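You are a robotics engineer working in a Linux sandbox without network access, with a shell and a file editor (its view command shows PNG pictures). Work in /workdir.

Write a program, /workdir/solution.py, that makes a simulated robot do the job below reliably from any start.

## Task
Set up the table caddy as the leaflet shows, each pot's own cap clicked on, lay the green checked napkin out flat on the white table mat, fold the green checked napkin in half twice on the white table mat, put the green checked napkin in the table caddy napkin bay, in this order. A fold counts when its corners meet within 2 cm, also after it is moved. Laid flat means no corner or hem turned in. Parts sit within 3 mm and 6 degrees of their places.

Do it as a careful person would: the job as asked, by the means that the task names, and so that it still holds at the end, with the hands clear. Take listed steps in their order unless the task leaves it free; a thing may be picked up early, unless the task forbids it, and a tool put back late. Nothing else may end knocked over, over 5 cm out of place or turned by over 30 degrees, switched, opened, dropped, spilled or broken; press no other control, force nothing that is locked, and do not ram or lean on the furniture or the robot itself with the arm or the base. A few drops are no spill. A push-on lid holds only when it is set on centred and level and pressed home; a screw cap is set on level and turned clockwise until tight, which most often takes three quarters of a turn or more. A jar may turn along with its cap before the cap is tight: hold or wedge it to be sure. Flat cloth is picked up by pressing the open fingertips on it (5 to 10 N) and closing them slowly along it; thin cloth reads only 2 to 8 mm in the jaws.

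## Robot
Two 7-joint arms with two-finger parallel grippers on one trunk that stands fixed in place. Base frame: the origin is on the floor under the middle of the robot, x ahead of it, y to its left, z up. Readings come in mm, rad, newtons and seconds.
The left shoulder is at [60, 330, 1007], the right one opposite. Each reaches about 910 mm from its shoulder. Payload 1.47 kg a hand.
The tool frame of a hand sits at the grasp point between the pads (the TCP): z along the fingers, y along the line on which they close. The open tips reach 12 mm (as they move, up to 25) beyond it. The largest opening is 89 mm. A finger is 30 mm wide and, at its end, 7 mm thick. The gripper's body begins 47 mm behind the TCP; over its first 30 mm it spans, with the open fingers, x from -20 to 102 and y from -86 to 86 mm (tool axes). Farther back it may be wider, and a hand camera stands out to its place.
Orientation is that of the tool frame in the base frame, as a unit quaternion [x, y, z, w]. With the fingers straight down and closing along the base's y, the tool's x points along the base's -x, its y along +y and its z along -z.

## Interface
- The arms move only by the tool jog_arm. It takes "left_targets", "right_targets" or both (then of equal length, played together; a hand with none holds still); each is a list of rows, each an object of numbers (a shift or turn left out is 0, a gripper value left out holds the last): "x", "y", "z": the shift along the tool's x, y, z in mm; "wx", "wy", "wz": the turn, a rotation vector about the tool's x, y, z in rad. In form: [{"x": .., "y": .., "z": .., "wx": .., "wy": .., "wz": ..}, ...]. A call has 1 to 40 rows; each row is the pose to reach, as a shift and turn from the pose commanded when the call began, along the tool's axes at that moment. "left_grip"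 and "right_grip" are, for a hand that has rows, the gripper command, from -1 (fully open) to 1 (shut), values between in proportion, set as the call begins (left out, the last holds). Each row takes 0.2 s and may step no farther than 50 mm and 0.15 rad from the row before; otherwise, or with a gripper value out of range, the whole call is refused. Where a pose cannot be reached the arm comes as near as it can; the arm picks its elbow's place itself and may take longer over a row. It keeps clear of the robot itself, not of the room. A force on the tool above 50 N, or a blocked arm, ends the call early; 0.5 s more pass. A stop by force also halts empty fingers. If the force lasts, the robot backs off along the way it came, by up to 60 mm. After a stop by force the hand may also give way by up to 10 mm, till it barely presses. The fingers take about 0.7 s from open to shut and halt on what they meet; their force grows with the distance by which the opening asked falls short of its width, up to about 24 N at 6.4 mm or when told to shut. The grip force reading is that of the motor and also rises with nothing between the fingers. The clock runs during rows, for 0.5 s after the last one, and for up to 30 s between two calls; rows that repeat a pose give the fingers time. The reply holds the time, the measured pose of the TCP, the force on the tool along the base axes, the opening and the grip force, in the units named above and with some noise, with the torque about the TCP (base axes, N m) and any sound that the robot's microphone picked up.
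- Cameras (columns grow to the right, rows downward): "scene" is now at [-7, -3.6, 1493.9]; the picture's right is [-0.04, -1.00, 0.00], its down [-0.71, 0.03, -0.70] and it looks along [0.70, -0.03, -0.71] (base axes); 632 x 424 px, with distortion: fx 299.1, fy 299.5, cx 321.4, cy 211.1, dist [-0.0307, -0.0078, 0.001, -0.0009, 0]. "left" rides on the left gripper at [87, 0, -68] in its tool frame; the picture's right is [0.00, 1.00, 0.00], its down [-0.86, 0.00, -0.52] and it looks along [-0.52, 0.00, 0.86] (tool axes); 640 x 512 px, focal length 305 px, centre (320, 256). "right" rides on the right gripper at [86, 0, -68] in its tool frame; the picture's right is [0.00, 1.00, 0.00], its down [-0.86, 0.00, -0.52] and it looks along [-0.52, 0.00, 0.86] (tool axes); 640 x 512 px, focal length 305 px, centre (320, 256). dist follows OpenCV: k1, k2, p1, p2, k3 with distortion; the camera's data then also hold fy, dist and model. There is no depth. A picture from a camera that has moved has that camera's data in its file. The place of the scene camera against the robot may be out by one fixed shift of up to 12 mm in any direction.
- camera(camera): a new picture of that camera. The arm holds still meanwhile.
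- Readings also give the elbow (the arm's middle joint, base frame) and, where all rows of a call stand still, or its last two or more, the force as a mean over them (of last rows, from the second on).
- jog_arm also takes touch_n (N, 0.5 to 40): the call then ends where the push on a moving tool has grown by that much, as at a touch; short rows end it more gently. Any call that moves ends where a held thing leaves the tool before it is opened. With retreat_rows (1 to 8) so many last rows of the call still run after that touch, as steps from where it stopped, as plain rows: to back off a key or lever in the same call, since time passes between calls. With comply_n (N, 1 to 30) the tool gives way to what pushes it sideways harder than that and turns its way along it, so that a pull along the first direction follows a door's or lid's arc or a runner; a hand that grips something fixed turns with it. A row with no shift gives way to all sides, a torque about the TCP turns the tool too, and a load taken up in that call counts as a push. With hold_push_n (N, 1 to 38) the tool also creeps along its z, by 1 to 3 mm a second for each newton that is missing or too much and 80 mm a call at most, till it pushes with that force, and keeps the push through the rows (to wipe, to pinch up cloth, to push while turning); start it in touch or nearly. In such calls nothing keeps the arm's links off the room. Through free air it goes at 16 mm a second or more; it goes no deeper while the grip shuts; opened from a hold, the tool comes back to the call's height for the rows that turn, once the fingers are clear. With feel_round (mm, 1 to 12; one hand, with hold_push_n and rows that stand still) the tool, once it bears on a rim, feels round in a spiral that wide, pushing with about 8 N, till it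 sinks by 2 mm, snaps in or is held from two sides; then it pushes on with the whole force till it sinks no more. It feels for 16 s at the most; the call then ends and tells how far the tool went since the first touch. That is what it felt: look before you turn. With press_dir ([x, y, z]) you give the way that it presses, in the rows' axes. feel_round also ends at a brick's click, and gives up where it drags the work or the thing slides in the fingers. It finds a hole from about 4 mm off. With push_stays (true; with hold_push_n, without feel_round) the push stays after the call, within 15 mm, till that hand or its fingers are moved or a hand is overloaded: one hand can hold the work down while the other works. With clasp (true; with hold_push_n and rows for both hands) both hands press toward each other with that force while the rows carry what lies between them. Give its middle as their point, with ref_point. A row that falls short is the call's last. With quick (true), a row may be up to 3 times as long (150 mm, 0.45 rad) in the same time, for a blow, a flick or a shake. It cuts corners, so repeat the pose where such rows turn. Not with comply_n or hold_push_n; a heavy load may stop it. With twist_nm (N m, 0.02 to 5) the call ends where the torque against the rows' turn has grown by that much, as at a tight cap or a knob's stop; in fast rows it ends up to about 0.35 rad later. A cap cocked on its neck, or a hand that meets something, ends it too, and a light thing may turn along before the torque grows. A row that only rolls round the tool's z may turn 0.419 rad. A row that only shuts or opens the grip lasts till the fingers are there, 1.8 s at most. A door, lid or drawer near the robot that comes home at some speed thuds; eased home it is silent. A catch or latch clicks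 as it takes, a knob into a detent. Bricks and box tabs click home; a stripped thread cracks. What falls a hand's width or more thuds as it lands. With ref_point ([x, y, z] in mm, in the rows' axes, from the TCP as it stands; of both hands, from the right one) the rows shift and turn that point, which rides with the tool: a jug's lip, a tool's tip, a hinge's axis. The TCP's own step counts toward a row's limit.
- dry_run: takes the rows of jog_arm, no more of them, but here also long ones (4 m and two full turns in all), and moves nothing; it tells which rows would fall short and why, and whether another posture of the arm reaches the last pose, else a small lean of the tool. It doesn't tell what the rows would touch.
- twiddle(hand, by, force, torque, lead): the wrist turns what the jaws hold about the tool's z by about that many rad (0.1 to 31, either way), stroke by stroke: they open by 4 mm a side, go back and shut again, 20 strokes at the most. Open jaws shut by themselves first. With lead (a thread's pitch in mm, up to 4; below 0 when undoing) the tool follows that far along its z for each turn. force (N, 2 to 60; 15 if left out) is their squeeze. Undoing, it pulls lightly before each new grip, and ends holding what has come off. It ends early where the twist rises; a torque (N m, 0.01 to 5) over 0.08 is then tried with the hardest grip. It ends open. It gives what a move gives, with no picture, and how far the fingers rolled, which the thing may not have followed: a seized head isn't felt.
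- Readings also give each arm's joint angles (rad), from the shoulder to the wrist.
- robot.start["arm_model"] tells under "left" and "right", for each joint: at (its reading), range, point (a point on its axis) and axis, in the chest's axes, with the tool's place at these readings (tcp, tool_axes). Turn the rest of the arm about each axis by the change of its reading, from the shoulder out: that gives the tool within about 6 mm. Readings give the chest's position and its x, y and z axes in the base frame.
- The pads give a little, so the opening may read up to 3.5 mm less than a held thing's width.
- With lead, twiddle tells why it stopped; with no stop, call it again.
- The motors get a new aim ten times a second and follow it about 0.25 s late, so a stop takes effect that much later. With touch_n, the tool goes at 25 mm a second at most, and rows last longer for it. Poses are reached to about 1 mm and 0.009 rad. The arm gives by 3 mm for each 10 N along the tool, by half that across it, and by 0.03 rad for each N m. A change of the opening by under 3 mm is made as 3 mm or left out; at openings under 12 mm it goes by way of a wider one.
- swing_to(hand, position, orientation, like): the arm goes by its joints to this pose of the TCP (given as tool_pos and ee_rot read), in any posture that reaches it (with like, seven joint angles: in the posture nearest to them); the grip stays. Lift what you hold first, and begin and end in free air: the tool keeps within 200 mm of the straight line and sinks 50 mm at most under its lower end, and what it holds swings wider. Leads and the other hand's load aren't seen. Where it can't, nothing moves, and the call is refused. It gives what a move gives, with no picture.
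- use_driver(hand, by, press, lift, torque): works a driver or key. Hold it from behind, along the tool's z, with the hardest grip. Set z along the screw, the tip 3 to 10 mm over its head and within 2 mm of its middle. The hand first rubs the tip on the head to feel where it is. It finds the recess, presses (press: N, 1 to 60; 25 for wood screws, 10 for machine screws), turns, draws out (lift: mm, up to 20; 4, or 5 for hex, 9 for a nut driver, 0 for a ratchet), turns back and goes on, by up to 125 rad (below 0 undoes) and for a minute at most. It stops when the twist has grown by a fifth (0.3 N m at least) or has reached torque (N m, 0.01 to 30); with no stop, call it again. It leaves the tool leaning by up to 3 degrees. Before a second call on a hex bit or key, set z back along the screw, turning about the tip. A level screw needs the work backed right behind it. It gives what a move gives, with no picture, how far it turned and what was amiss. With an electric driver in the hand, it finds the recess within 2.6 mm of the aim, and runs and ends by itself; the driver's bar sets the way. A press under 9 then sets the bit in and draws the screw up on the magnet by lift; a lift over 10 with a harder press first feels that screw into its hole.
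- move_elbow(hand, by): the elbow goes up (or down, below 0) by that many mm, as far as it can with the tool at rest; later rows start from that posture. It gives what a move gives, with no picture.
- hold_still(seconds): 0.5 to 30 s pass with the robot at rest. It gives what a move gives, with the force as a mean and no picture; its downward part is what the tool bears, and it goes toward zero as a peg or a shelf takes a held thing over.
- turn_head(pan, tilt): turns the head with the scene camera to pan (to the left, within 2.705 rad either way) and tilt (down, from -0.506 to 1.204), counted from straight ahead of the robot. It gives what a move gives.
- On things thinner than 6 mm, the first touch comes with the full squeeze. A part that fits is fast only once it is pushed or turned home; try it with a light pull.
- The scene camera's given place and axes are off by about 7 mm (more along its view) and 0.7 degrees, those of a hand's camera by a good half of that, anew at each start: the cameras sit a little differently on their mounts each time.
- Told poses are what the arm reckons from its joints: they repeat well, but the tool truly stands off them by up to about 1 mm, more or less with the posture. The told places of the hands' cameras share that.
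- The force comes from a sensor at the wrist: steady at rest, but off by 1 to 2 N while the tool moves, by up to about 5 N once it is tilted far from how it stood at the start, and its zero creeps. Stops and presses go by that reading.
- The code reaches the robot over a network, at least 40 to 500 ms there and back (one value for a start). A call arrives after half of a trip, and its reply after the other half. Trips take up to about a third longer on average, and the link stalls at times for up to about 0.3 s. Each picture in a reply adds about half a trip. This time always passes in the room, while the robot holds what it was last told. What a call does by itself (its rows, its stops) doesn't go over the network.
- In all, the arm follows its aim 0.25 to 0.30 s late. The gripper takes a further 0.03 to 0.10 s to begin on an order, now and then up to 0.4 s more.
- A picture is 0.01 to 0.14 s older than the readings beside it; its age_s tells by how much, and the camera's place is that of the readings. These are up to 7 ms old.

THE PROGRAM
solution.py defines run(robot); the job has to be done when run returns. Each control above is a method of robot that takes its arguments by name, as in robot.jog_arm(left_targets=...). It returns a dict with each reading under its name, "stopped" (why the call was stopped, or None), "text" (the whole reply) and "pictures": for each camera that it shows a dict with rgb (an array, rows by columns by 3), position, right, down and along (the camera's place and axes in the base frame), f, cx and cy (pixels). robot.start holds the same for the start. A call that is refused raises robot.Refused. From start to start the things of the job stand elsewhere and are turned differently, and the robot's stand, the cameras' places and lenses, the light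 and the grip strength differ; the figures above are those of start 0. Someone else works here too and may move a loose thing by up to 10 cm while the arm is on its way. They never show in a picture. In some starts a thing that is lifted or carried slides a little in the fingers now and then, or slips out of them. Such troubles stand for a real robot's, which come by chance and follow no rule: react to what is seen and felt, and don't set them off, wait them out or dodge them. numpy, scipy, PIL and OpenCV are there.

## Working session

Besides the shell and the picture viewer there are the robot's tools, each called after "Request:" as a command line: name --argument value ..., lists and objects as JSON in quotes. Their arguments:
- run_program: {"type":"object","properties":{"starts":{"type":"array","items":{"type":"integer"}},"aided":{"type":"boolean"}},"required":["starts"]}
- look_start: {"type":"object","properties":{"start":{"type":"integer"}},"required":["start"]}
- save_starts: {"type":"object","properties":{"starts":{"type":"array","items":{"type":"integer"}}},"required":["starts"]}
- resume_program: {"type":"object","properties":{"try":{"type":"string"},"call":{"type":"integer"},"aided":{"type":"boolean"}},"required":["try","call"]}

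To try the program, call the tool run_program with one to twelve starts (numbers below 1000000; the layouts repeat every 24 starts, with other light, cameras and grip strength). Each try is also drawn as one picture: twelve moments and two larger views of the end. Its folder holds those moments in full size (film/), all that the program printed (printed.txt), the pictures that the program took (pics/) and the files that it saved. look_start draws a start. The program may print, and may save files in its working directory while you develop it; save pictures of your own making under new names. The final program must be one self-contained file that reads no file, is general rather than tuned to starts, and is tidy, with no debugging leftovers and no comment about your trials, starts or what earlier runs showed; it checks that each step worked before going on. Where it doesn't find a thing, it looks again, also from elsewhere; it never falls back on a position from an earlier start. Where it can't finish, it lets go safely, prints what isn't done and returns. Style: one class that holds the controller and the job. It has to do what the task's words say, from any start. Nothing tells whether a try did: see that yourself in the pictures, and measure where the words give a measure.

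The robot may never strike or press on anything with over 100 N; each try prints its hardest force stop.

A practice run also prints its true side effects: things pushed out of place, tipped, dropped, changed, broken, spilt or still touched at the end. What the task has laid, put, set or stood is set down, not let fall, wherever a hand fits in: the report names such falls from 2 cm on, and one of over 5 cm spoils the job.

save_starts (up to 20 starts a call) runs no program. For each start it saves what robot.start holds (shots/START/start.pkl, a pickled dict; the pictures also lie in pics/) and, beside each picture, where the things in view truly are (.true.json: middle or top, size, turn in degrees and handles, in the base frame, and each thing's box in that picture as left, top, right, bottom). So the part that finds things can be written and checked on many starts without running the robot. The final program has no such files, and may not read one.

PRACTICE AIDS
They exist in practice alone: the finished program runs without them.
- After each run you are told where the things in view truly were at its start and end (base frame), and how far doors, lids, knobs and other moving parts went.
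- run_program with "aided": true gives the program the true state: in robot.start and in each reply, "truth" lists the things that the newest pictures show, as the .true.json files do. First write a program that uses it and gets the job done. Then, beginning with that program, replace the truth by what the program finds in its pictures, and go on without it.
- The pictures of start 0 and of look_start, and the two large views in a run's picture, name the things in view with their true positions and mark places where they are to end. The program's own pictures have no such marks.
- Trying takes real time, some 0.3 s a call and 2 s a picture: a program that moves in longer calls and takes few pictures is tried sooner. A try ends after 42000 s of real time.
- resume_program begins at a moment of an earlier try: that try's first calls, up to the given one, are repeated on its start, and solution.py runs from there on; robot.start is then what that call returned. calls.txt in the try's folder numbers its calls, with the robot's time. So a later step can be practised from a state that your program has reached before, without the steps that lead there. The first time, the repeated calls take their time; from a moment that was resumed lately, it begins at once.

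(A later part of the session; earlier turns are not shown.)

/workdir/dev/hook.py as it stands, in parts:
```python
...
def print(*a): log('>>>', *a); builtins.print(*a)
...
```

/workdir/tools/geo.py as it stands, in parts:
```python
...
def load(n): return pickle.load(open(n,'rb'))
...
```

```bash
cd /workdir && cat src/d_caddy.py src/z_job.py dev/hook.py tools/build.sh
```

```text
    # ------------------------------------------------------------------ finding the caddy and its parts

    def slot(self, index, kind=None):
        """The foot of what tops a well, or of such a thing once it is there."""
        middle, inward = self.caddy
        z = {'well': RIM, 'sunk pot': FLOOR, 'cap': CAP_SEAT}[kind or self.slots[index]]
        return np.r_[middle + (1 - index) * WELL_PITCH * toward(inward + 90), z]

    def find_caddy(self, pics):
        """Search for the row of wells, with what stands in them. Returns whether it was found."""
        feet = {'well': RIM, 'sunk pot': FLOOR, 'cap': CAP_SEAT}
        maps = [self.top_map(pics, kind, colour, feet[kind]) for kind, colour in zip(self.slots, COLOURS)]
        best = (0.3, None)
        for inward in range(-60, 61, 2):
            dx, dy = toward(inward + 90) * WELL_PITCH / CELL
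            row = np.prod([cv2.warpAffine(m, np.array([[1, 0, k * dy], [0, 1, k * dx]]), m.shape[::-1])
                           for m, k in zip(maps, (-1, 0, 1))], axis=0) ** (1 / 3)
            if row.max() > best[0]:
                best = (row.max(), (GRID.reshape(-1, 2)[row.argmax()], inward))
        if best[1] is None:
            return False
        self.caddy = best[1]
        return any(self.track_caddy(pic, 2) for pic in pics)

    def track_caddy(self, pic, least):
        """Correct the caddy's place if the picture shows at least so many wells' tops near it."""
        found = {i: self.confirm(pic, self.slots[i], COLOURS[i], self.slot(i)) for i in range(3)}
        found = {i: foot[:2] for i, foot in found.items() if foot is not None}
        if len(found) < least:
            return False
        inward = heading(found[min(found)] - found[max(found)]) - 90 if len(found) > 1 else self.caddy[1]
        self.caddy = (np.mean([xy - (1 - i) * WELL_PITCH * toward(inward + 90) for i, xy in found.items()], axis=0), inward)
        return True

    def find_parts(self, pics):
        """Search for the pots and caps that are still loose."""
        self.parts = {}
        for index, colour in enumerate(COLOURS):
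            pot = self.slot(index)
            for kind in {'well': ('pot', 'cap'), 'sunk pot': ('cap',), 'cap': ()}[self.slots[index]]:
                tops = self.top_map(pics, kind, colour, BOARD)
                tops[np.linalg.norm(GRID - pot[:2], axis=2) < 35] = 0
                best = 0
                for _ in range(5):
                    likeness, foot = tops.max(), np.r_[GRID.reshape(-1, 2)[tops.argmax()], BOARD]
                    tops[np.linalg.norm(GRID - foot[:2], axis=2) < 25] = 0
                    found = [self.match(pic, kind, colour, foot, 10) for pic in pics if likeness > 0.25]
                    merit = likeness * sum(merit for _, merit in found)
                    if merit > best:
                        best, self.parts[kind, colour] = merit, np.median([f for f, m in found if m], axis=0)
                pot = self.parts.get((kind, colour), pot)

    def calibrate(self, pics):
        """Work out how the camera sits on the hand from how the wells and parts agree between pictures."""
        things = [('well', None, self.slot(i)) for i in range(3)] + [(*key, foot) for key, foot in self.parts.items()]
        feet = np.array([foot for _, _, foot in things])
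        tops = np.array([SHAPES[kind][0][-1][1] * UP for kind, _, _ in things])
        for reach in (10, 4):
            sightings = []
            for pic in (self.remounted(p, self.mount) for p in pics):
                found = {i: self.confirm(pic, kind, colour, feet[i], reach) for i, (kind, colour, _) in enumerate(things)
                         if self.in_view(pic, feet[i] + tops[i] + 20 * CIRCLE).all()}
                sightings += [(pic, i, self.project(pic, foot + tops[i])) for i, foot in found.items() if foot is not None]

            def misfit(v):
                points = np.c_[v[6:].reshape(-1, 2), feet[:, 2]] + tops
                return np.concatenate([v[:6] / 15] + [self.project(self.remounted(pic, v[:6]), points[i]) - pixel
                                                      for pic, i, pixel in sightings])

            solution = least_squares(misfit, np.r_[self.mount, feet[:, :2].ravel()], loss='soft_l1', f_scale=0.5).x
            self.mount, feet[:, :2] = solution[:6], solution[6:].reshape(-1, 2)

    def survey(self, need=None):
        """Look at the caddy and the loose parts from three sides, and from elsewhere while one is missing."""
        self.rise([RIGHT], 880)
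        for aside in ((0, 0), (0, -90), (10, 130), (-50, 290)):
            pics = []
            for eye, yaw, lean in (((660, -340, 1060), -70, 31), ((720, -460, 1040), 0, 22), ((690, -270, 1060), 90, 22)):
                self.move({RIGHT: [self.view_from(moved(np.array(eye, float), aside), yaw, lean)]},
                          None if self.carried else WIDE, span=None)
                pics.append(self.look())
            if not self.find_caddy(pics) and (need is None or self.caddy is None):
                continue
            self.find_parts(pics)
            if not self.mount.any():
                self.calibrate(pics)
                pics = [self.remounted(pic, self.mount) for pic in pics]
                self.find_caddy(pics)
                self.find_parts(pics)
            if need is None or need in self.parts:
                return
        raise RuntimeError('the %s was not found' % (' '.join(need[::-1]) if need else 'caddy'))

    # ------------------------------------------------------------------ pots and caps

    def grip_pose(self, point, goal, turn):
        """The least tilted pose that grips a round part at a point and, turned, also reaches its goal."""
        for tilt in range(0, 36, 2):
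            for swerve in (0, -15, 15, -30, -45, -60):
                yaw = self.board_yaw + swerve
                ends = [pose(p, p[2], a, tilt * toward(a)) for p, a in ((point, yaw), (goal, yaw + turn))]
                if all(self.posture(RIGHT, raised(q, dz))[0] < 618 for q in ends for dz in (0, 90)):
                    return ends[0]
        raise RuntimeError('a part is out of reach')

    def wanted_turn(self, pic=None, colour=None, foot=None, usual=None):
        """How far a part is to be turned: from the board's way to the caddy's, a cap with its holes in line."""
        usual = self.caddy[1] + 90 - self.board_yaw if usual is None else usual
        if pic is None:
            return usual
        holes = self.caddy[1] - 90 - self.hole_heading(pic, colour, foot)
        return usual + wrap(holes - usual, 360 / CAP_HOLES[colour][0])

    def held_foot(self):
        tcp, turn = self.frame(RIGHT)
        return tcp + turn.apply(self.carried[0])

    def carrying_pose(self, foot, turn=0.):
        """The pose that brings the held part's foot to a place, turned about the vertical."""
        q = self.at(RIGHT)
        q = pose(foot, foot[2], q[3] + turn, np.linalg.norm(q[4:]) * toward(heading(q[4:]) + turn))
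        return moved(q, attitude(q).apply(TIP * UP - self.carried[0]))

    def check_held(self):
        if not 30 < self.width(RIGHT) < 40:
            raise RuntimeError('the part is not in the fingers')

    def pick_part(self, kind, colour):
        """Grip a loose pot or cap. Returns how far it is to be turned."""
        if (kind, colour) not in self.parts:
            self.survey((kind, colour))
        foot = self.parts.pop((kind, colour))
        hold = (27 if kind == 'pot' else 2) * UP
        goal = self.slot(COLOURS.index(colour), 'sunk pot' if kind == 'pot' else 'cap') + hold
        turn = self.wanted_turn()
        q = self.grip_pose(foot + hold, goal, turn)
        hover = pose(q, foot[2] + (100 if kind == 'pot' else 75), q[3], q[4:])
        self.rise([RIGHT], 850)
        self.move({RIGHT: [pose(q, max(hover[2], 850), q[3], q[4:]), hover]}, 58, span=None)
        pic = self.look()
        foot = self.confirm(pic, kind, colour, foot, 8, 12)
        if foot is None:
            raise RuntimeError(f'the {colour} {kind} is not where it was seen')
        level = min((TABLE, BOARD, RIM), key=lambda z: abs(z - foot[2]))
        if abs(level - foot[2]) < 5:
            foot = pic['eye'] + (foot - pic['eye']) * (level - pic['eye'][2]) / (foot[2] - pic['eye'][2])
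            foot = self.fit(pic, kind, foot, 3)[0]
        if kind == 'cap':
            turn = self.wanted_turn(pic, colour, foot)
        q = self.grip_pose(foot + hold, goal, turn)
        q = raised(q, 0 if kind == 'pot' else 13 * np.sin(np.radians(np.linalg.norm(q[4:]))))
        self.move({RIGHT: [raised(q, 45 if kind == 'pot' else 24)]}, step=30, span=None)
        if kind == 'pot':
            blocked = self.shift({RIGHT: q[:3] - self.at(RIGHT)[:3]}, 8, touch_n=5)
        else:
            self.shift({RIGHT: q[:3] - self.at(RIGHT)[:3] - (8 if foot[2] < RIM + 5 else 0) * UP}, 12, touch_n=3)
            blocked = self.at(RIGHT)[2] > q[2] + 5
            if foot[2] < RIM + 5:
                self.shift({RIGHT: 3.5 * UP})
        if blocked:
            raise RuntimeError(f'the fingers met something above the {colour} {kind}')
        self.grip(RIGHT, 0)
        self.check_held()
        tcp, tool = self.frame(RIGHT)
        self.carried = (tool.inv().apply(foot - tcp) * [1, 0, 1], q)
        return turn

    def carry(self, foot, turn, low):
        """Take the held part to a place, at the low height where no pot stands in the way."""
        start = self.held_foot()
        way = np.linspace(start[:2], foot[:2], 30)
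        pots = [xy for (kind, _), xy in self.parts.items() if kind == 'pot']
        pots += [self.slot(i) for i in range(3) if self.slots[i] != 'well']
        z = 826 if any(gap(p, pot) < 50 for p in way for pot in pots) else low
        self.move({RIGHT: [self.carrying_pose(np.r_[start[:2], max(z, start[2])]),
                           self.carrying_pose(np.r_[foot[:2], z], turn)]}, step=35, span=None)
        self.check_held()

    def seat_part(self, kind, colour, turn):
        """Put the held pot in its well, or the held cap on its pot, and let go."""
        index = COLOURS.index(colour)
        rim, seat, push = (RIM, FLOOR, 6) if kind == 'pot' else (FLOOR + 60, CAP_SEAT + 1, 13)
        yaw = self.at(RIGHT)[3] + turn - self.caddy[1]
        for _ in range(4):
            aim = yaw + self.caddy[1]
            self.carry(self.slot(index)[:2] - 34 * toward(aim), aim - self.at(RIGHT)[3], rim + 20)
            pic = self.look()
            target = self.confirm(pic, self.slots[index], colour, self.slot(index), 9)
            if target is None:
                self.survey()
                self.move({RIGHT: [pose(self.slot(index), 900, aim, np.linalg.norm(self.carried[1][4:]) * toward(aim))]}, span=None)
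                continue
            self.track_caddy(pic, 1)
            foot, support = self.fit(pic, kind, self.held_foot(), 6, 9)
            if support > 0.25:
                tcp, tool = self.frame(RIGHT)
                self.carried = (tool.inv().apply(foot - tcp), self.carried[1])
            turn = self.wanted_turn(pic, colour, foot, 0.) if kind == 'cap' else 0.
            self.move({RIGHT: [self.carrying_pose(np.r_[target[:2], z], turn) for z in (foot[2], rim + 4)]}, step=25, span=None)
            self.shift({RIGHT: np.r_[target[:2], seat - 4] - self.held_foot()}, 9, touch_n=push)
            if self.held_foot()[2] > seat + 4:
                self.shift({RIGHT: 0 * UP}, 2, hold_push_n=max(push, 10), press_dir=self.press_down(RIGHT), feel_round=4)
            self.check_held()
            if self.held_foot()[2] < seat + 4:
                self.grip(RIGHT, 52)
                self.carried = None
                return
        raise RuntimeError(f'the {colour} {kind} did not go into its place')

    def put_pot(self, colour):
        index = COLOURS.index(colour)
        self.seat_part('pot', colour, self.pick_part('pot', colour))
        self.rise([RIGHT], 850)
        if self.confirm(self.look(), 'sunk pot', colour, self.slot(index, 'sunk pot'), 6) is None:
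            raise RuntimeError(f'the {colour} pot is not standing in its well')
        self.slots[index] = 'sunk pot'

    def put_cap(self, colour):
        """Set a cap on its pot, turn its holes in line and press it till it clicks."""
        index = COLOURS.index(colour)
        turn = self.pick_part('cap', colour)
        self.heard_snap = False
        self.seat_part('cap', colour, turn)
        q = self.at(RIGHT)
        for tries_left in (2, 1, 0):
            self.rise([RIGHT], 860)
            pic = self.look()
            foot = self.confirm(pic, 'cap', colour, self.slot(index, 'cap') + UP, 6)
            if foot is None:
                raise RuntimeError(f'the {colour} cap is not sitting on its pot')
            turn = self.wanted_turn(pic, colour, foot, 0.)
            if abs(turn) < 3.5 or not tries_left:
                break
            self.move({RIGHT: [pose(foot, q[2] + dz, q[3], q[4:]) for dz in (30, 0)]}, step=25, span=None)
            self.grip(RIGHT, 0)
            q = pose(foot, q[2], q[3] + turn, np.linalg.norm(q[4:]) * toward(heading(q[4:]) + turn))
            self.move({RIGHT: [q]}, span=None)
            self.grip(RIGHT, 52)
        self.move({RIGHT: [pose(foot, foot[2] + dz, q[3]) for dz in (45, 19)]}, 0, step=25, span=625, wait=2)
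        for force in (30, 40, 40):
            self.shift({RIGHT: -24 * UP}, 14, touch_n=force)
            pressed = self.at(RIGHT)[2] < CAP_SEAT + 18
            if self.heard_snap:
                break
        self.rise([RIGHT], 860)
        if not (self.heard_snap and pressed):
            self.parts['cap', colour] = foot
            raise RuntimeError(f'the {colour} cap did not click on')
        self.slots[index] = 'cap'

    # ------------------------------------------------------------------ the job

    def let_go(self):
        """Set down what the hands hold and take them clear."""
        if self.carried and self.width(RIGHT) > 30:
            taken = self.carried[1]
            self.rise([RIGHT], 860)
            self.move({RIGHT: [pose(taken, 860, taken[3], taken[4:]), raised(taken, 18)]}, span=None)
            self.shift({RIGHT: -30 * UP}, 8, touch_n=4)
        self.carried = None
        self.grip(RIGHT, 58)
        self.rise(HANDS, 880)

    def attempt(self, step, tries, *args):
        """Do a step, starting it over from a new look if it goes wrong."""
        for tries_left in reversed(range(tries)):
            try:
                return step(*args)
            except RuntimeError as trouble:
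                print('Trouble:', trouble)
                self.let_go()
                if not tries_left:
                    raise

    def set_up_caddy(self):
        self.swing(LEFT, pose((680, 390), 900, 0))
        self.swing(RIGHT, self.view_from((660, -340, 1060), -70))
        self.attempt(self.survey, 2)
        if ('pot', 'white') in self.parts and ('pot', 'green') in self.parts:
            self.board_yaw = np.clip(heading(self.parts['pot', 'green'] - self.parts['pot', 'white']), -25, 25)
        for step in (self.put_pot, self.put_cap):
            for colour in COLOURS:
                self.attempt(step, 5, colour)

    def run(self):
        steps = [('set up the caddy', self.set_up_caddy)]
        for done, (_, step) in enumerate(steps):
            try:
                step()
            except RuntimeError:
                print('Not done:', ', '.join(name for name, _ in steps[done:]))
                return
        print('Done.')


def run(robot):
    CaddyJob(robot).run()


# ---- development only
import pickle, sys, builtins, traceback
np.set_printoptions(precision=1, suppress=True, linewidth=200, legacy='1.25')
LOG = open('log.txt', 'w')
def log(*a): LOG.write(' '.join(map(str, a)) + '\n'); LOG.flush()
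def print(*a): log('>>>', *a); builtins.print(*a)
def chain():
    f, out = sys._getframe(2), []
    while f:
        if f.f_code.co_name not in ('call', 'jog', 'attempt', 'run', 'look', '<module>') and isinstance(f.f_locals.get('self'), CaddyJob): out.append(f.f_code.co_name)
        f = f.f_back
    return out
class Dev(CaddyJob):
    n = 0; calls = 0; truth = {}; tag = None
    def call(self, name, **a):
        r = super().call(name, **a); self.calls += 1; S = self.state
        self.truth = {**self.truth, **{t['name']: t for t in r.get('truth') or []}}
        notes = [l[:110] for l in r['text'].split('\n') if l != 'taken' and 'as much as was asked' not in l and not l.startswith(('time', 'left_', 'right_', 'chest', 'head', 'left joints', 'right joints', 'stops so', 'hardest press', 'the force on the tool changed'))]
        if name != 'camera':
            hs = [h for h in HANDS if h + '_targets' in a or a.get('hand') == h]
            log(f"#{self.calls} t={S['time']:.0f} {'<'.join(chain()[:2])}", *[f"{h[0]}{self.at(h).round().astype(int).tolist()} w={self.width(h)} Fz={S[h+'_force'][2]}".replace(', ', ',') for h in hs], *['! ' + l for l in notes])
            if S['left_elbow'][1] > 385 and S['time'] > 6: log('   ! ELBOW', S['left_elbow'], S['left_joint angles'])
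        return r
    def look(self):
        pic = super().look(); self.n += 1; name = self.tag or chain()[0]; self.tag = None
        pickle.dump({'pic': self.state['pictures'][RIGHT], 'truth': self.state.get('truth'), 'mount': self.mount, 'read': {k: v for k, v in self.state.items() if k not in ('pictures', 'truth', 'text', 'arm_model')}}, open(f'p{self.n:02d}_{name}.pkl', 'wb'))
        t = [t for t in self.state.get('truth') or [] if 'napkin' in t['name'] and 'own_corners' in t]
        log(f'   look p{self.n:02d}_{name} after #{self.calls}')
        if t and self.slots == ['cap'] * 3: log('   napkin', name, t[0]['own_corners'], t[0]['lies_open'], t[0]['top_z'])
        return pic
    def confirm(self, pic, kind, colour, foot, reach=7., rise=0.):
        r = super().confirm(pic, kind, colour, foot, reach, rise)
        if chain()[0] not in ('calibrate', 'track_caddy', 'find_parts'): log('   confirm', kind, colour, np.array(foot), '->', r, round(float(self.fit(pic, kind, foot, reach, rise)[1]), 2))
        return r
    def calibrate(self, pics): super().calibrate(pics); log('   mount', self.mount)
    def find_parts(self, pics): super().find_parts(pics); log('   caddy', self.caddy, {k[1][0] + k[0]: v[:2] for k, v in self.parts.items()})
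    def wanted_turn(self, *a):
        r = super().wanted_turn(*a)
        if a: log('   turn', round(r, 1))
        return r
def run(robot):
    job = Dev(robot)
    try: main(job)
    except Exception: log(traceback.format_exc()); builtins.print('CRASH', traceback.format_exc()[-60:])
def main(job): job.run()
# build.sh [final | extra dev files...]
cd /workdir
if [ "$1" = final ]; then cat src/*.py > solution.py; else cat src/*.py dev/hook.py "$@" > solution.py; fi
python3 -m py_compile solution.py && wc -l solution.py
```

```bash
cd /workdir && ls runs | grep 019; ls runs/019_start1 | head -50; grep -n -A200 'TRY2' runs/019_start1/log.txt | cut -c1-230 | head -120
```

```text
019_start0
019_start1
019_start2
019_start3
019_start4
019_start5
019_start6
019_start7
calls.txt
film
film.png
log.txt
p01_kite.pkl
p02_mid.pkl
p03_laid.pkl
p04_flat.pkl
p05_edge1.pkl
p06_held1.pkl
p07_laid1.pkl
p08_fold1.pkl
p09_turned.pkl
p10_edge2.pkl
p11_held2.pkl
p12_laid2.pkl
p13_fold2.pkl
p14_edge3.pkl
p15_hang3.pkl
p16_laid3.pkl
p17_end.pkl
pics
printed.txt
solution.py
27:TRY2 75 60 30 752 22
28-slid t=105.4 l [518, 242, 742, 90, 0, 0] F=[1.7, 0.2, 5.8] w=0.0 gf=22.9 q=[0.4, 0.35, -0.2, 2.26, 0.12, 0.54, 1.67] el=[200.0, 282.0, 1264.9]
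29-slid t=105.4 r [519, -41, 741, -90, 0, 0] F=[1.9, 0.7, 6.1] w=0.0 gf=22.4 q=[0.58, 0.53, -0.02, 1.95, 0.02, 0.65, 2.12] el=[222.0, -224.8, 1234.1]
30-   napkin edge1 [[489.0, -62.0, 721.0], [810.0, -66.0, 741.0], [806.0, 264.0, 741.0], [498.0, 265.0, 709.0]] 0.93 750.0
31-OVER {'left': 32.0, 'right': 28.0}
32-   ! right hand out of reach, approached as far as the arm can: row 39 (row 39: the arm would meet the robot's body; short by 8.0 mm and 0.07 rad)
33-   ! right hand out of reach, approached as far as the arm can: row 1 (row 1: the arm would meet the robot's body; short by 35.0 mm and 0.07 rad)
34-under t=125.4 l [465, 247, 765, 90, 75, 0] F=[0.8, 0.7, -2.4] w=59.8 gf=0.1 q=[1.39, 1.38, -0.55, 2.78, 0.74, -1.42, 2.67] el=[140.0, 44.1, 1018.0]
35-under t=125.4 r [468, -46, 798, -90, 71, -1] F=[-0.2, 0.0, -0.7] w=59.8 gf=0.0 q=[2.33, 1.43, -1.06, 2.62, 0.45, -0.3, 2.96] el=[-108.0, -85.0, 1023.9]
36-shut t=126.7 l [465, 248, 764, 90, 75, 0] F=[0.6, 0.8, -2.2] w=0.0 gf=21.3 q=[1.39, 1.38, -0.55, 2.78, 0.74, -1.42, 2.67] el=[140.0, 44.1, 1018.0]
37-shut t=126.7 r [468, -46, 798, -90, 71, -1] F=[-0.3, 0.1, -0.7] w=0.0 gf=19.4 q=[2.33, 1.43, -1.06, 2.62, 0.45, -0.3, 2.96] el=[-108.0, -85.0, 1023.9]
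38-   napkin held1 [[489.0, -62.0, 721.0], [810.0, -66.0, 741.0], [806.0, 264.0, 741.0], [498.0, 265.0, 709.0]] 0.93 750.0
39-over t=138.8 l [781, 247, 752, 90, 25, 0] F=[0.4, 0.3, -0.7] w=0.0 gf=21.5 q=[0.58, 0.95, -0.56, 1.5, 0.78, 0.44, 1.23] el=[296.0, 208.9, 1141.0]
40-over t=138.8 r [788, -49, 753, -90, 25, 0] F=[0.0, -0.1, -0.4] w=0.0 gf=19.3 q=[0.74, 1.15, -0.57, 1.11, 0.49, 0.61, 1.8] el=[290.1, -158.0, 1085.9]
41-   napkin laid1 [[489.0, -62.0, 721.0], [810.0, -66.0, 741.0], [806.0, 264.0, 741.0], [498.0, 265.0, 709.0]] 0.93 750.0
42-   napkin fold1 [[489.0, -62.0, 721.0], [810.0, -66.0, 741.0], [806.0, 264.0, 741.0], [498.0, 265.0, 709.0]] 0.93 750.0
43-slid t=162.2 l [778, 33, 745, -45, 19, -4] F=[0.2, 1.0, 4.1] w=0.0 gf=22.6 q=[0.5, 1.11, -0.16, 1.03, 0.1, 0.67, -0.4] el=[314.0, 201.0, 1091.1]
44-slid t=162.2 r [490, 141, 718, 1, 21, 24] F=[-37.8, -20.1, 2.3] w=0.0 gf=20.9 q=[0.84, 0.72, 0.1, 1.99, 0.71, -0.15, 0.15] el=[210.1, -154.0, 1193.9]
45-   napkin turned [[488.0, 33.0, 708.0], [759.0, -116.0, 741.0], [876.0, 81.0, 741.0], [748.0, 198.0, 741.0]] 0.61 769.0
46-slid t=184.8 l [519, 150, 740, 90, 0, 0] F=[2.1, 3.1, 6.2] w=0.0 gf=22.4 q=[0.83, 0.45, -0.45, 2.14, 0.34, 0.61, 1.71] el=[193.0, 219.9, 1250.0]
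47-slid t=184.8 r [520, 33, 741, -90, 1, 0] F=[1.1, 1.8, 7.9] w=0.0 gf=22.8 q=[1.21, 0.77, -0.64, 1.72, 0.58, 0.83, 1.88] el=[172.1, -122.0, 1188.0]
48-   napkin edge2 [[492.0, -40.0, 697.0], [766.0, -115.0, 741.0], [862.0, 90.0, 741.0], [623.0, 174.0, 741.0]] 0.56 768.0
49-OVER {'left': -23.959745210816436, 'right': 24.0}
50-   ! right hand out of reach, approached as far as the arm can: row 23 (row 23: the arm would meet the robot's body; short by 9.0 mm and 0.07 rad)
51-under t=200.1 l [486, 224, 808, 90, -8, 17] F=[-0.2, 0.1, 0.4] w=59.8 gf=0.0 q=[1.43, 0.63, -1.17, 2.08, 0.38, 1.07, 1.61] el=[134.9, 151.0, 1232.1]
52-under t=200.1 r [490, 104, 813, -90, 56, 0] F=[-0.8, -0.3, -0.6] w=59.5 gf=0.1 q=[2.12, 1.17, -1.16, 2.15, 0.39, 0.09, 2.65] el=[-44.1, -67.9, 1103.0]
53-shut t=201.5 l [486, 223, 809, 90, -9, 17] F=[-0.2, -0.2, 0.1] w=0.0 gf=21.9 q=[1.42, 0.63, -1.17, 2.07, 0.38, 1.08, 1.61] el=[136.0, 151.1, 1232.1]
54-shut t=201.5 r [490, 104, 813, -90, 56, 0] F=[-0.7, -0.2, -0.6] w=0.0 gf=22.2 q=[2.12, 1.17, -1.16, 2.15, 0.39, 0.09, 2.65] el=[-43.9, -67.9, 1104.1]
55-   napkin held2 [[492.0, -40.0, 697.0], [766.0, -115.0, 741.0], [862.0, 90.0, 741.0], [623.0, 174.0, 741.0]] 0.56 768.0
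56-   ! right hand out of reach, approached as far as the arm can: row 1 (row 1: the arm would meet the robot's body; short by 9.0 mm and 0.087 rad)
57-over t=203.6 l [492, 222, 824, 90, -8, 18] F=[-0.2, -0.1, 0.3] w=0.0 gf=21.0 q=[1.43, 0.63, -1.19, 2.03, 0.35, 1.12, 1.63] el=[134.9, 151.1, 1233.1]
58-over t=203.6 r [491, 103, 815, -90, 56, 0] F=[-0.7, -0.2, -1.0] w=0.0 gf=22.5 q=[2.13, 1.18, -1.17, 2.15, 0.4, 0.09, 2.66] el=[-46.1, -68.1, 1100.8]
59-   napkin laid2 [[492.0, -40.0, 697.0], [766.0, -115.0, 741.0], [862.0, 90.0, 741.0], [623.0, 174.0, 741.0]] 0.56 768.0
60-   napkin fold2 [[493.0, -22.0, 738.0], [766.0, -115.0, 742.0], [891.0, 95.0, 741.0], [674.0, 175.0, 741.0]] 0.56 772.0
61-slid t=227.4 r [521, 61, 740, -90, 1, 0] F=[3.1, 1.9, 6.3] w=0.0 gf=22.4 q=[0.94, 0.72, -0.27, 1.66, 0.25, 0.78, 2.12] el=[208.0, -152.9, 1195.0]
62-   napkin edge3 [[493.0, -22.0, 738.0], [766.0, -115.0, 742.0], [891.0, 95.0, 741.0], [674.0, 175.0, 741.0]] 0.56 772.0
63-   ! right hand out of reach, approached as far as the arm can: row 21 (row 21: the arm would meet the robot's body; short by 16.0 mm and 0.14 rad)
64-under t=237.6 r [487, 108, 811, -90, 59, 0] F=[-0.8, -0.4, -0.8] w=65.6 gf=0.0 q=[2.12, 1.16, -1.19, 2.17, -0.05, 0.06, 3.07] el=[-43.9, -68.9, 1105.9]
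65-shut t=238.9 r [487, 108, 811, -90, 59, 0] F=[-0.7, -0.3, -0.8] w=0.0 gf=22.7 q=[2.12, 1.16, -1.19, 2.17, -0.05, 0.07, 3.07] el=[-43.9, -68.9, 1105.9]
66-hang3 t=241.6 r [597, 108, 925, -90, 2, 1] F=[-0.6, 0.2, 0.1] w=0.0 gf=22.0 q=[0.9, 0.9, -0.48, 0.82, 0.38, 1.44, 2.12] el=[241.0, -143.0, 1152.0]
67-   napkin hang3 [[493.0, -22.0, 738.0], [766.0, -115.0, 742.0], [891.0, 95.0, 741.0], [674.0, 175.0, 741.0]] 0.56 772.0
68-laid3 t=247.6 r [738, -280, 763, 12, -5, 27] F=[-0.1, 0.0, 1.2] w=0.0 gf=22.1 q=[-0.07, 1.13, -0.06, 0.85, 0.53, 1.35, -0.48] el=[347.1, -353.1, 1083.0]
69-   napkin laid3 [[493.0, -22.0, 738.0], [766.0, -115.0, 742.0], [891.0, 95.0, 741.0], [674.0, 175.0, 741.0]] 0.56 772.0
70-   napkin end [[493.0, -22.0, 738.0], [766.0, -115.0, 742.0], [891.0, 95.0, 741.0], [674.0, 175.0, 741.0]] 0.56 772.0
```

```bash
cd /workdir && cat tools/multi.py tools/geo.py tools/mock.py && python3 tools/multi.py 019 4 0.8 raw flat
```

```text
import sys,glob,pickle,cv2,numpy as np,re
sys.path.insert(0,'/workdir/tools')
from geo import *
# multi.py run cols scale mode idx...   (mode: raw | ortho) rows=idx, cols=starts
run=sys.argv[1]; cols=int(sys.argv[2]); sc=float(sys.argv[3]); mode=sys.argv[4]
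a=run.split('_')
ds=sorted(glob.glob(f'/workdir/runs/{int(a[0]):03d}_*'),key=lambda d:int(re.findall(r'\d+',d)[-1]))
if len(a)>1: ds=[d for d in ds if d.split('start')[-1] in a[1:]]
ims=[]
for key in sys.argv[5:]:
  for d in ds:
    fs=sorted(glob.glob(d+'/p[0-9]*.pkl'),key=lambda f:int(re.findall(r'/p(\d+)',f)[-1]))
    if key.lstrip('-').isdigit(): sel=[fs[int(key)-(int(key)>0)]] if abs(int(key))<=len(fs) else []
    elif key.endswith('$'): sel=[f for f in fs if key[:-1] in f.split('/')[-1]][-1:]
    else: sel=[f for f in fs if key in f.split('/')[-1]]
    for f in sel:
        D=pickle.load(open(f,'rb'))
        if mode!='raw':
            box=(490,950,-130,450) if mode=='ortho' else tuple(map(int,mode.split(',')))
            c=ortho(D['pic'],*box,743,sc)[:,:,::-1].copy()
            for t in D.get('truth') or []:
                for i,q in enumerate(t.get('own_corners',[])):
                    uv=(int((box[3]-q[1])*sc),int((box[1]-q[0])*sc)); cv2.circle(c,uv,3,(0,0,255),-1); cv2.putText(c,str(i),uv,0,0.5,(0,0,255),1)
        else:
            im=D['pic']['rgb'][:,:,::-1]
            c=np.zeros((512,640,3),np.uint8); c[:im.shape[0],:im.shape[1]]=im
            c=cv2.resize(c,None,fx=sc,fy=sc,interpolation=cv2.INTER_CUBIC if sc>1 else cv2.INTER_AREA)
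        cv2.putText(c,d.split('start')[-1]+' '+f.split('/')[-1][:-4],(4,16),0,0.55,(0,255,255),1); ims.append(c)
while len(ims)%cols: ims.append(ims[0]*0)
cv2.imwrite('/workdir/view/a.png',np.vstack([np.hstack(ims[i:i+cols]) for i in range(0,len(ims),cols)]))
import numpy as np, cv2, pickle, json
from scipy.spatial.transform import Rotation as Rot
def ray(p,uv):
    uv=np.asarray(uv,float).reshape(-1,2)
    K=np.array([[p['f'],0,p['cx']],[0,p.get('fy',p['f']),p['cy']],[0,0,1]])
    n=cv2.undistortPoints(uv[:,None],K,np.array(p.get('dist',np.zeros(5)),float))[:,0]
    return n[:,:1]*np.array(p['right'])+n[:,1:]*np.array(p['down'])+np.array(p['along'])
def onz(p,uv,z):
    d=ray(p,uv); o=np.array(p['position']); return o+d*((z-o[2])/d[:,2:])
def proj(p,P):
    P=np.asarray(P,float); sh=P.shape[:-1]
    q=(P.reshape(-1,3)-p['position'])@np.array([p['right'],p['down'],p['along']]).T
    x,y=q[:,0]/q[:,2],q[:,1]/q[:,2]
    k1,k2,p1,p2,k3=p.get('dist',np.zeros(5)); r=x*x+y*y; k=1+r*(k1+r*(k2+r*k3))
    u=x*k+2*p1*x*y+p2*(r+2*x*x); v=y*k+p1*(r+2*y*y)+2*p2*x*y
    return np.stack([p['f']*u+p['cx'],p.get('fy',p['f'])*v+p['cy']],-1).reshape(*sh,2)
def ortho(p,x0,x1,y0,y1,z,s=1.):
    X,Y=np.meshgrid(np.arange(x1,x0,-1/s),np.arange(y1,y0,-1/s),indexing='ij')
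    uv=proj(p,np.stack([X,Y,X*0+z],-1)).astype(np.float32)
    return cv2.remap(p['rgb'],uv[...,0],uv[...,1],cv2.INTER_CUBIC)
def load(n): return pickle.load(open(n,'rb'))
def loadpic(n):
    p=json.load(open(n[:-4]+'.json')); p={k:(np.array(v) if isinstance(v,list) else v) for k,v in p.items()}
    p['rgb']=cv2.imread(n)[:,:,::-1].copy(); return p
MODEL=load('/workdir/shots/0/start.pkl')['arm_model']
def fk(h,q,model=MODEL):
    m=model[h]; R=np.eye(3); t=np.zeros(3); pts=[]; ax=[]
    for i in range(7):
        a=np.array(m['axis'][i]); a=a/np.linalg.norm(a); p=np.array(m['point'][i])
        pts.append(R@p+t); ax.append(R@a)
        Ri=Rot.from_rotvec(a*(q[i]-m['at'][i])).as_matrix()
        t=R@(p-Ri@p)+t; R=R@Ri
    o=np.array([0,0,1007.])
    return R@m['tcp']+t+o, R@np.array(m['tool_axes']).T, np.array(pts)+o, np.array(ax)
"""Kinematic stand-in: checks row limits and replays saved pictures. usage: mock.py START pkl..."""
import sys, os, pickle, numpy as np, runpy, tempfile
from scipy.spatial.transform import Rotation as Rot
class Refused(Exception): pass
class Mock:
    Refused = Refused
    def __init__(s, start, pics):
        s.start = pickle.load(open(f'/workdir/shots/{start}/start.pkl', 'rb')); s.pics = pics; s.n = 0
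        s.start['truth'] = __import__('json').load(open(f'/workdir/shots/{start}/pics/000_scene.true.json'))['things']
        s.st = {k: v for k, v in s.start.items() if k not in ('pictures', 'truth', 'arm_model')}; s.st['text'] = 'taken'; s.st['stopped'] = None
    def out(s): s.n += 1; return dict(s.st)
    def jog_arm(s, **k):
        for h in ('left', 'right'):
            rows = k.get(h + '_targets')
            if not rows: continue
            assert 1 <= len(rows) <= 40
            p0 = np.array(s.st[h + '_tool_pos']); R0 = Rot.from_quat(s.st[h + '_ee_rot']); p, R = np.zeros(3), Rot.identity()
            for r in rows:
                q = np.array([r.get(a, 0) for a in 'xyz']); Q = Rot.from_rotvec([r.get(a, 0) for a in ('wx', 'wy', 'wz')])
                if np.linalg.norm(q - p) > 50 or (R.inv() * Q).magnitude() > 0.15: raise Refused(f'row too long {np.linalg.norm(q-p)} {(R.inv()*Q).magnitude()}')
                p, R = q, Q
            if k.get('touch_n'): p = p * 0.3
            s.st[h + '_tool_pos'] = (p0 + R0.apply(p)).tolist(); s.st[h + '_ee_rot'] = (R0 * R).as_quat().tolist()
            if h + '_grip' in k: assert -1 <= k[h + '_grip'] <= 1; s.st[h + '_grip_width'] = max(2., (1 - k[h + '_grip']) * 44.5)
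        s.st['time'] = round(s.st['time'] + 0.5 + 0.2 * len(rows or k.get('left_targets')), 1)
        return s.out()
    def swing_to(s, hand, position, orientation, like=None):
        s.st[hand + '_tool_pos'] = list(position); s.st[hand + '_ee_rot'] = list(orientation); s.st['time'] += 2; return s.out()
    def camera(s, camera):
        D = pickle.load(open(s.pics.pop(0) if len(s.pics) > 1 else s.pics[0], 'rb'))
        return {'text': 'taken', 'stopped': None, 'pictures': {camera: D['pic']}, 'truth': D.get('truth')}
    def hold_still(s, seconds): return s.out()
    def turn_head(s, pan, tilt): return s.out()
    def move_elbow(s, hand, by): return s.out()
if __name__ == '__main__':
    pics = [os.path.abspath(p) for p in sys.argv[2:]]; os.chdir(tempfile.mkdtemp())
    m = Mock(int(sys.argv[1]), pics); runpy.run_path('/workdir/solution.py')['run'](m); print('ok', m.n, 'calls', m.st['time'], 's', os.getcwd())
```

View /workdir/view/a.png

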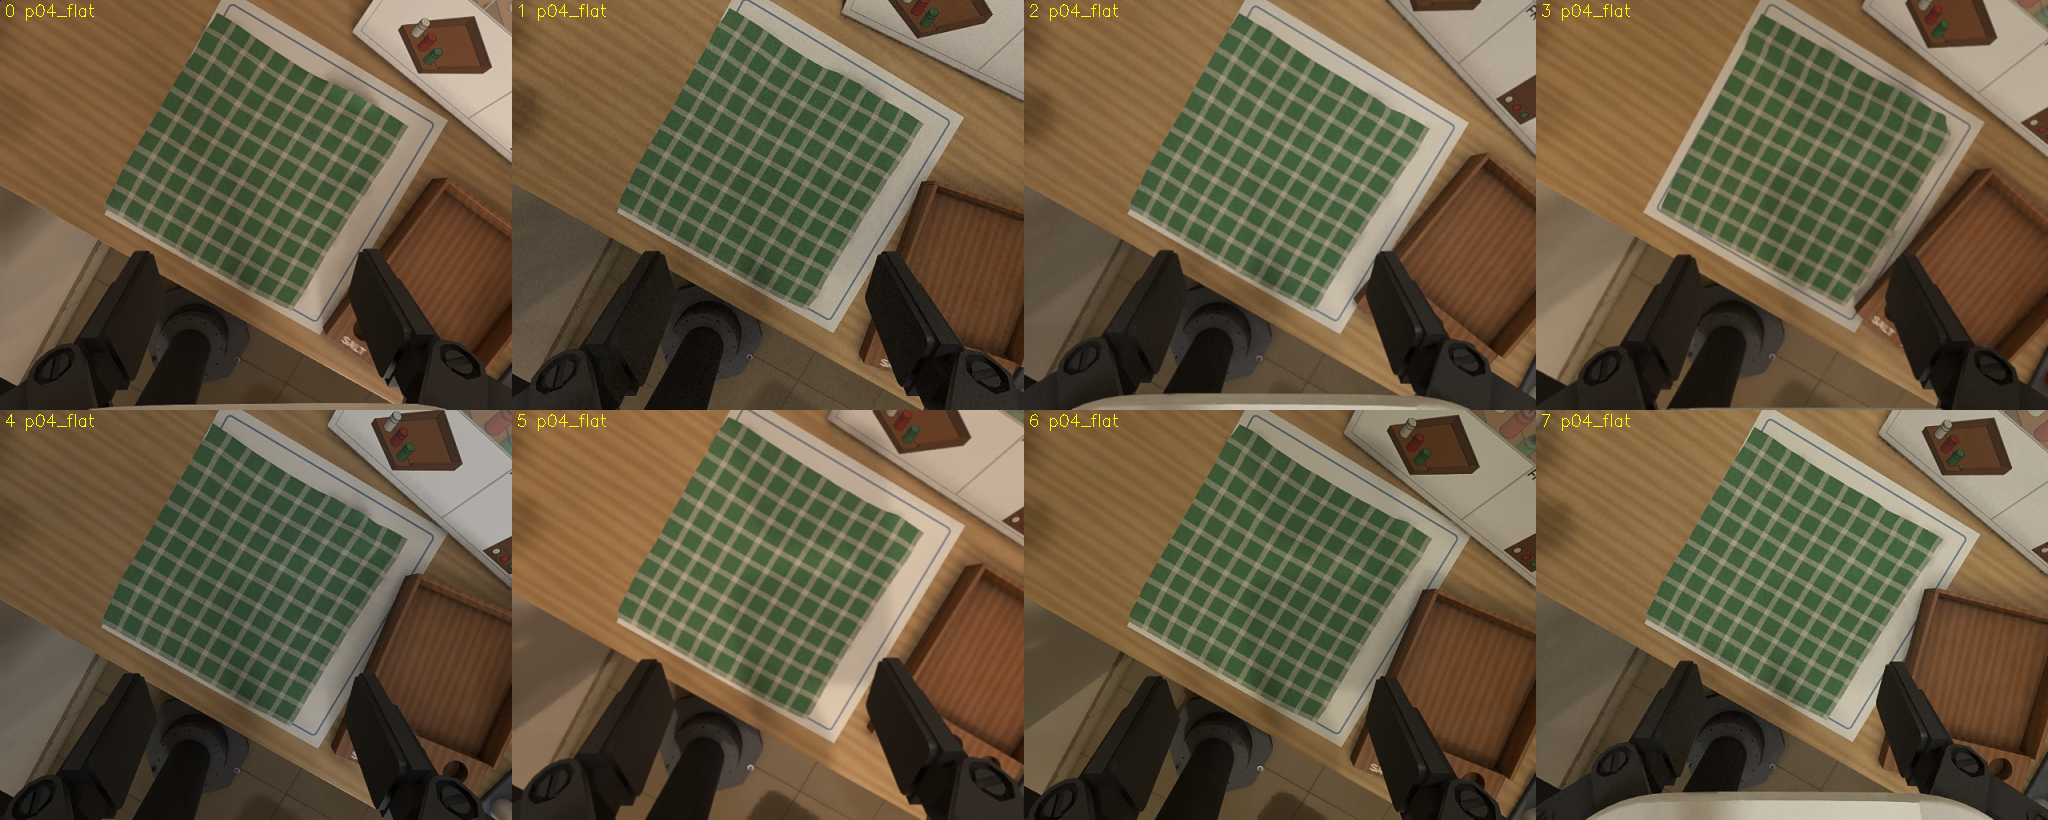

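```bash
cd /workdir && python3 - <<'E'
import pickle,glob
for r in ('019','018','012'):
  for d in sorted(glob.glob(f'runs/{r}_*')):
    out=[]
    for f in sorted(glob.glob(d+'/p[0-9]*.pkl')):
        D=pickle.load(open(f,'rb'))
        for t in D['truth'] or []:
            if 'mat' in t['name']:
                v=(tuple(t.get('top',t.get('middle'))),t.get('yaw'))
                if not out or out[-1][1]!=v: out.append((f.split('/')[-1][:-4],v))
    print(d,out)
print([ (t['name'],{k:v for k,v in t.items() if k not in('name',)}) for t in D['truth'] if 'mat' in t['name'] or 'napkin' in t['name']])
E
```

```text
runs/019_start0 [('p01_kite', ((735.0, 79.0, 740.0), -90.0))]
runs/019_start1 [('p01_kite', ((735.0, 79.0, 740.0), -90.0))]
runs/019_start2 [('p01_kite', ((735.0, 79.0, 740.0), -90.0))]
runs/019_start3 [('p01_kite', ((735.0, 79.0, 740.0), -90.0))]
runs/019_start4 [('p01_kite', ((735.0, 79.0, 740.0), -90.0))]
runs/019_start5 [('p01_kite', ((735.0, 79.0, 740.0), -90.0))]
runs/019_start6 [('p01_kite', ((735.0, 79.0, 740.0), -90.0))]
runs/019_start7 [('p01_kite', ((735.0, 79.0, 740.0), -90.0))]
runs/018_start0 [('p01_kite', ((735.0, 79.0, 740.0), -90.0))]
runs/018_start1 [('p01_kite', ((735.0, 79.0, 740.0), -90.0))]
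runs/018_start10 [('p01_kite', ((735.0, 79.0, 740.0), -90.0))]
runs/018_start11 [('p01_kite', ((735.0, 79.0, 740.0), -90.0))]
runs/018_start2 [('p01_kite', ((735.0, 79.0, 740.0), -90.0))]
runs/018_start3 [('p01_kite', ((735.0, 79.0, 740.0), -90.0))]
runs/018_start4 [('p01_kite', ((735.0, 79.0, 740.0), -90.0))]
runs/018_start5 [('p01_kite', ((735.0, 79.0, 740.0), -90.0))]
runs/018_start6 [('p01_kite', ((735.0, 79.0, 740.0), -90.0))]
runs/018_start7 [('p01_kite', ((735.0, 79.0, 740.0), -90.0))]
runs/018_start8 [('p01_kite', ((735.0, 79.0, 740.0), -90.0))]
runs/018_start9 [('p01_kite', ((735.0, 79.0, 740.0), -90.0))]
runs/012_start0 [('p01_kite', ((735.0, 79.0, 740.0), -90.0))]
runs/012_start1 [('p01_kite', ((735.0, 79.0, 740.0), -90.0))]
runs/012_start10 [('p01_kite', ((735.0, 79.0, 740.0), -90.0))]
runs/012_start11 [('p01_kite', ((735.0, 79.0, 740.0), -90.0))]
runs/012_start2 [('p01_kite', ((735.0, 79.0, 740.0), -90.0))]
runs/012_start3 [('p01_kite', ((735.0, 79.0, 740.0), -90.0))]
runs/012_start4 [('p01_kite', ((735.0, 79.0, 740.0), -90.0))]
runs/012_start5 [('p01_kite', ((735.0, 79.0, 740.0), -90.0))]
runs/012_start6 [('p01_kite', ((735.0, 79.0, 740.0), -90.0))]
runs/012_start7 [('p01_kite', ((735.0, 79.0, 740.0), -90.0))]
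runs/012_start8 [('p01_kite', ((735.0, 79.0, 740.0), -90.0))]
runs/012_start9 [('p01_kite', ((735.0, 79.0, 740.0), -90.0))]
[('green checked napkin', {'centre': [667.0, 108.0, 750.0], 'corners': [[674.0, -56.0, 755.0], [714.0, -53.0, 741.0], [723.0, 242.0, 741.0], [653.0, 250.0, 757.0]], 'top_z': 782.0, 'own_corners': [[714.0, -53.0, 741.0], [718.0, 136.0, 751.0], [719.0, 162.0, 745.0], [723.0, 242.0, 741.0]], 'lies_open': 0.28}), ('white table mat', {'top': [735.0, 79.0, 740.0], 'size': [380.0, 380.0], 'yaw': -90.0}), ('table caddy napkin bay', {'top': [756.0, -245.0, 746.0], 'size': [200.0, 202.0], 'yaw': -93.0})]
```

```bash
cd /workdir && for s in 3 0; do grep -n -B12 'TRY2' runs/019_start$s/log.txt | cut -c1-170; done; grep -h 'napkin flat' runs/019_start*/log.txt
```

```text
15-shut t=57.4 r [629, 146, 745, 36, 10, 7] F=[0.8, -0.4, 7.0] w=2.4 gf=5.0 q=[0.59, 1.05, 0.19, 1.09, -0.23, 0.81, 0.18] el=[286.9, -165.9, 1108.1]
16-held t=58.4 r [625, 146, 761, 36, 9, 7] F=[-0.1, 0.2, -0.6] w=2.4 gf=5.6 q=[0.59, 1.02, 0.2, 1.09, -0.23, 0.84, 0.18] el=[284.1, -168.0, 1117.1]
17-taut t=63.5 l [700, 279, 1085, 90, 13, -2] F=[0.4, -1.9, 0.1] w=12.5 gf=28.3 q=[0.27, 0.42, -0.28, 1.17, 0.13, 1.34, 1.58] el=[221.9, 300.2, 1255.1]
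18-taut t=63.5 r [698, -30, 1087, 90, 23, 12] F=[-0.2, 2.0, -0.4] w=2.4 gf=5.1 q=[0.15, 0.45, 0.4, 1.24, -0.2, 1.03, -1.02] el=[226.0, -283.8, 1250.1]
19-L 303.90141164662964
20-laid t=68.4 l [496, 276, 757, 90, -5, 0] F=[0.2, -0.4, 0.1] w=12.5 gf=27.7 q=[0.39, 0.29, -0.26, 2.26, 0.12, 0.69, 1.61] el=[187.9, 293.0, 1272.9]
21-laid t=68.4 r [498, -29, 756, 90, 0, 0] F=[0.1, 0.2, 0.4] w=2.4 gf=4.9 q=[0.26, 0.5, 0.36, 1.99, -0.27, 0.7, -0.78] el=[233.1, -265.1, 1240.0]
22-off t=72.2 l [597, 276, 899, 90, -1, 0] F=[0.1, -0.2, 0.1] w=35.5 gf=0.0 q=[0.35, 0.3, -0.28, 1.8, 0.09, 1.08, 1.61] el=[190.1, 297.1, 1272.7]
23-   napkin laid [[496.0, -34.0, 688.0], [762.0, -29.0, 741.0], [780.0, 279.0, 741.0], [499.0, 286.0, 689.0]] 0.84 752.0
24-slid t=88.8 l [865, 241, 754, 20, 52, 19] F=[-0.8, -1.1, 5.7] w=0.0 gf=22.5 q=[0.68, 1.31, -0.83, 1.34, -0.2, -0.04, 1.24] el=[311.1, 176.9, 1050.1]
25-slid t=88.8 r [863, -39, 754, 20, 53, 19] F=[-1.6, 3.1, 5.1] w=0.0 gf=20.1 q=[0.36, 1.3, -0.14, 1.05, -0.48, -0.22, 0.57] el=[340.0, -234.1, 1035.0]
26-   napkin flat [[573.0, -76.0, 741.0], [885.0, -57.0, 741.0], [891.0, 258.0, 741.0], [559.0, 247.0, 741.0]] 0.98 750.0
27:TRY2 70 56 38 760 40
15-shut t=66.0 r [631, 151, 744, 39, 10, 8] F=[-0.9, -1.6, 7.8] w=2.4 gf=3.5 q=[0.59, 1.06, 0.19, 1.07, -0.23, 0.8, 0.13] el=[288.0, -164.8, 1103.9]
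16-held t=68.0 r [628, 151, 762, 39, 10, 8] F=[-0.9, 0.1, -0.5] w=2.4 gf=4.1 q=[0.59, 1.03, 0.2, 1.08, -0.22, 0.83, 0.13] el=[285.1, -167.2, 1114.1]
17-taut t=74.4 l [701, 279, 1085, 90, 13, -2] F=[0.4, -0.8, -0.9] w=12.7 gf=24.0 q=[0.27, 0.42, -0.29, 1.16, 0.14, 1.34, 1.57] el=[222.9, 300.2, 1253.8]
18-taut t=74.4 r [698, -31, 1085, 90, 23, 12] F=[-0.5, 2.0, -0.3] w=2.4 gf=4.3 q=[0.15, 0.45, 0.39, 1.25, -0.19, 1.02, -1.04] el=[224.9, -284.9, 1249.9]
19-L 305.0065905618573
20-laid t=79.7 l [496, 277, 756, 90, -5, 0] F=[0.3, 0.2, 0.0] w=12.7 gf=24.2 q=[0.39, 0.29, -0.27, 2.27, 0.13, 0.68, 1.6] el=[188.0, 292.0, 1273.0]
21-laid t=79.7 r [498, -30, 756, 90, 0, 0] F=[-0.6, 0.2, -0.2] w=2.4 gf=3.9 q=[0.26, 0.5, 0.35, 1.98, -0.27, 0.7, -0.79] el=[232.0, -263.9, 1239.9]
22-off t=82.9 l [598, 277, 900, 90, -1, 0] F=[0.2, 0.2, -0.3] w=36.0 gf=0.0 q=[0.36, 0.3, -0.29, 1.79, 0.1, 1.08, 1.6] el=[192.0, 297.0, 1271.9]
23-   napkin laid [[494.0, -38.0, 690.0], [779.0, -52.0, 741.0], [780.0, 275.0, 741.0], [500.0, 285.0, 690.0]] 0.84 749.0
24-slid t=100.0 l [864, 241, 755, 20, 53, 18] F=[0.0, 1.8, 6.3] w=0.0 gf=19.3 q=[0.68, 1.3, -0.83, 1.35, -0.2, -0.05, 1.23] el=[311.0, 176.0, 1051.0]
25-slid t=100.0 r [863, -41, 753, 20, 53, 19] F=[-1.6, 0.2, 4.8] w=0.0 gf=18.2 q=[0.35, 1.3, -0.13, 1.07, -0.4, -0.22, 0.48] el=[340.1, -232.8, 1036.1]
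26-   napkin flat [[557.0, -54.0, 741.0], [887.0, -65.0, 741.0], [888.0, 265.0, 741.0], [554.0, 273.0, 741.0]] 0.99 750.0
27:TRY2 65 54 30 760 40
   napkin flat [[557.0, -54.0, 741.0], [887.0, -65.0, 741.0], [888.0, 265.0, 741.0], [554.0, 273.0, 741.0]] 0.99 750.0
   napkin flat [[556.0, -56.0, 741.0], [887.0, -64.0, 741.0], [887.0, 266.0, 741.0], [553.0, 271.0, 741.0]] 0.99 750.0
   napkin flat [[555.0, -56.0, 741.0], [887.0, -65.0, 742.0], [888.0, 266.0, 743.0], [554.0, 272.0, 741.0]] 1.0 748.0
   napkin flat [[573.0, -76.0, 741.0], [885.0, -57.0, 741.0], [891.0, 258.0, 741.0], [559.0, 247.0, 741.0]] 0.98 750.0
   napkin flat [[554.0, -56.0, 741.0], [886.0, -64.0, 741.0], [886.0, 266.0, 744.0], [551.0, 271.0, 741.0]] 0.99 748.0
   napkin flat [[556.0, -54.0, 741.0], [886.0, -64.0, 741.0], [887.0, 266.0, 741.0], [553.0, 273.0, 741.0]] 0.99 745.0
   napkin flat [[558.0, -57.0, 741.0], [888.0, -64.0, 741.0], [887.0, 265.0, 741.0], [553.0, 271.0, 741.0]] 0.98 747.0
   napkin flat [[554.0, -57.0, 741.0], [886.0, -64.0, 748.0], [888.0, 266.0, 741.0], [553.0, 271.0, 741.0]] 1.0 748.0
```

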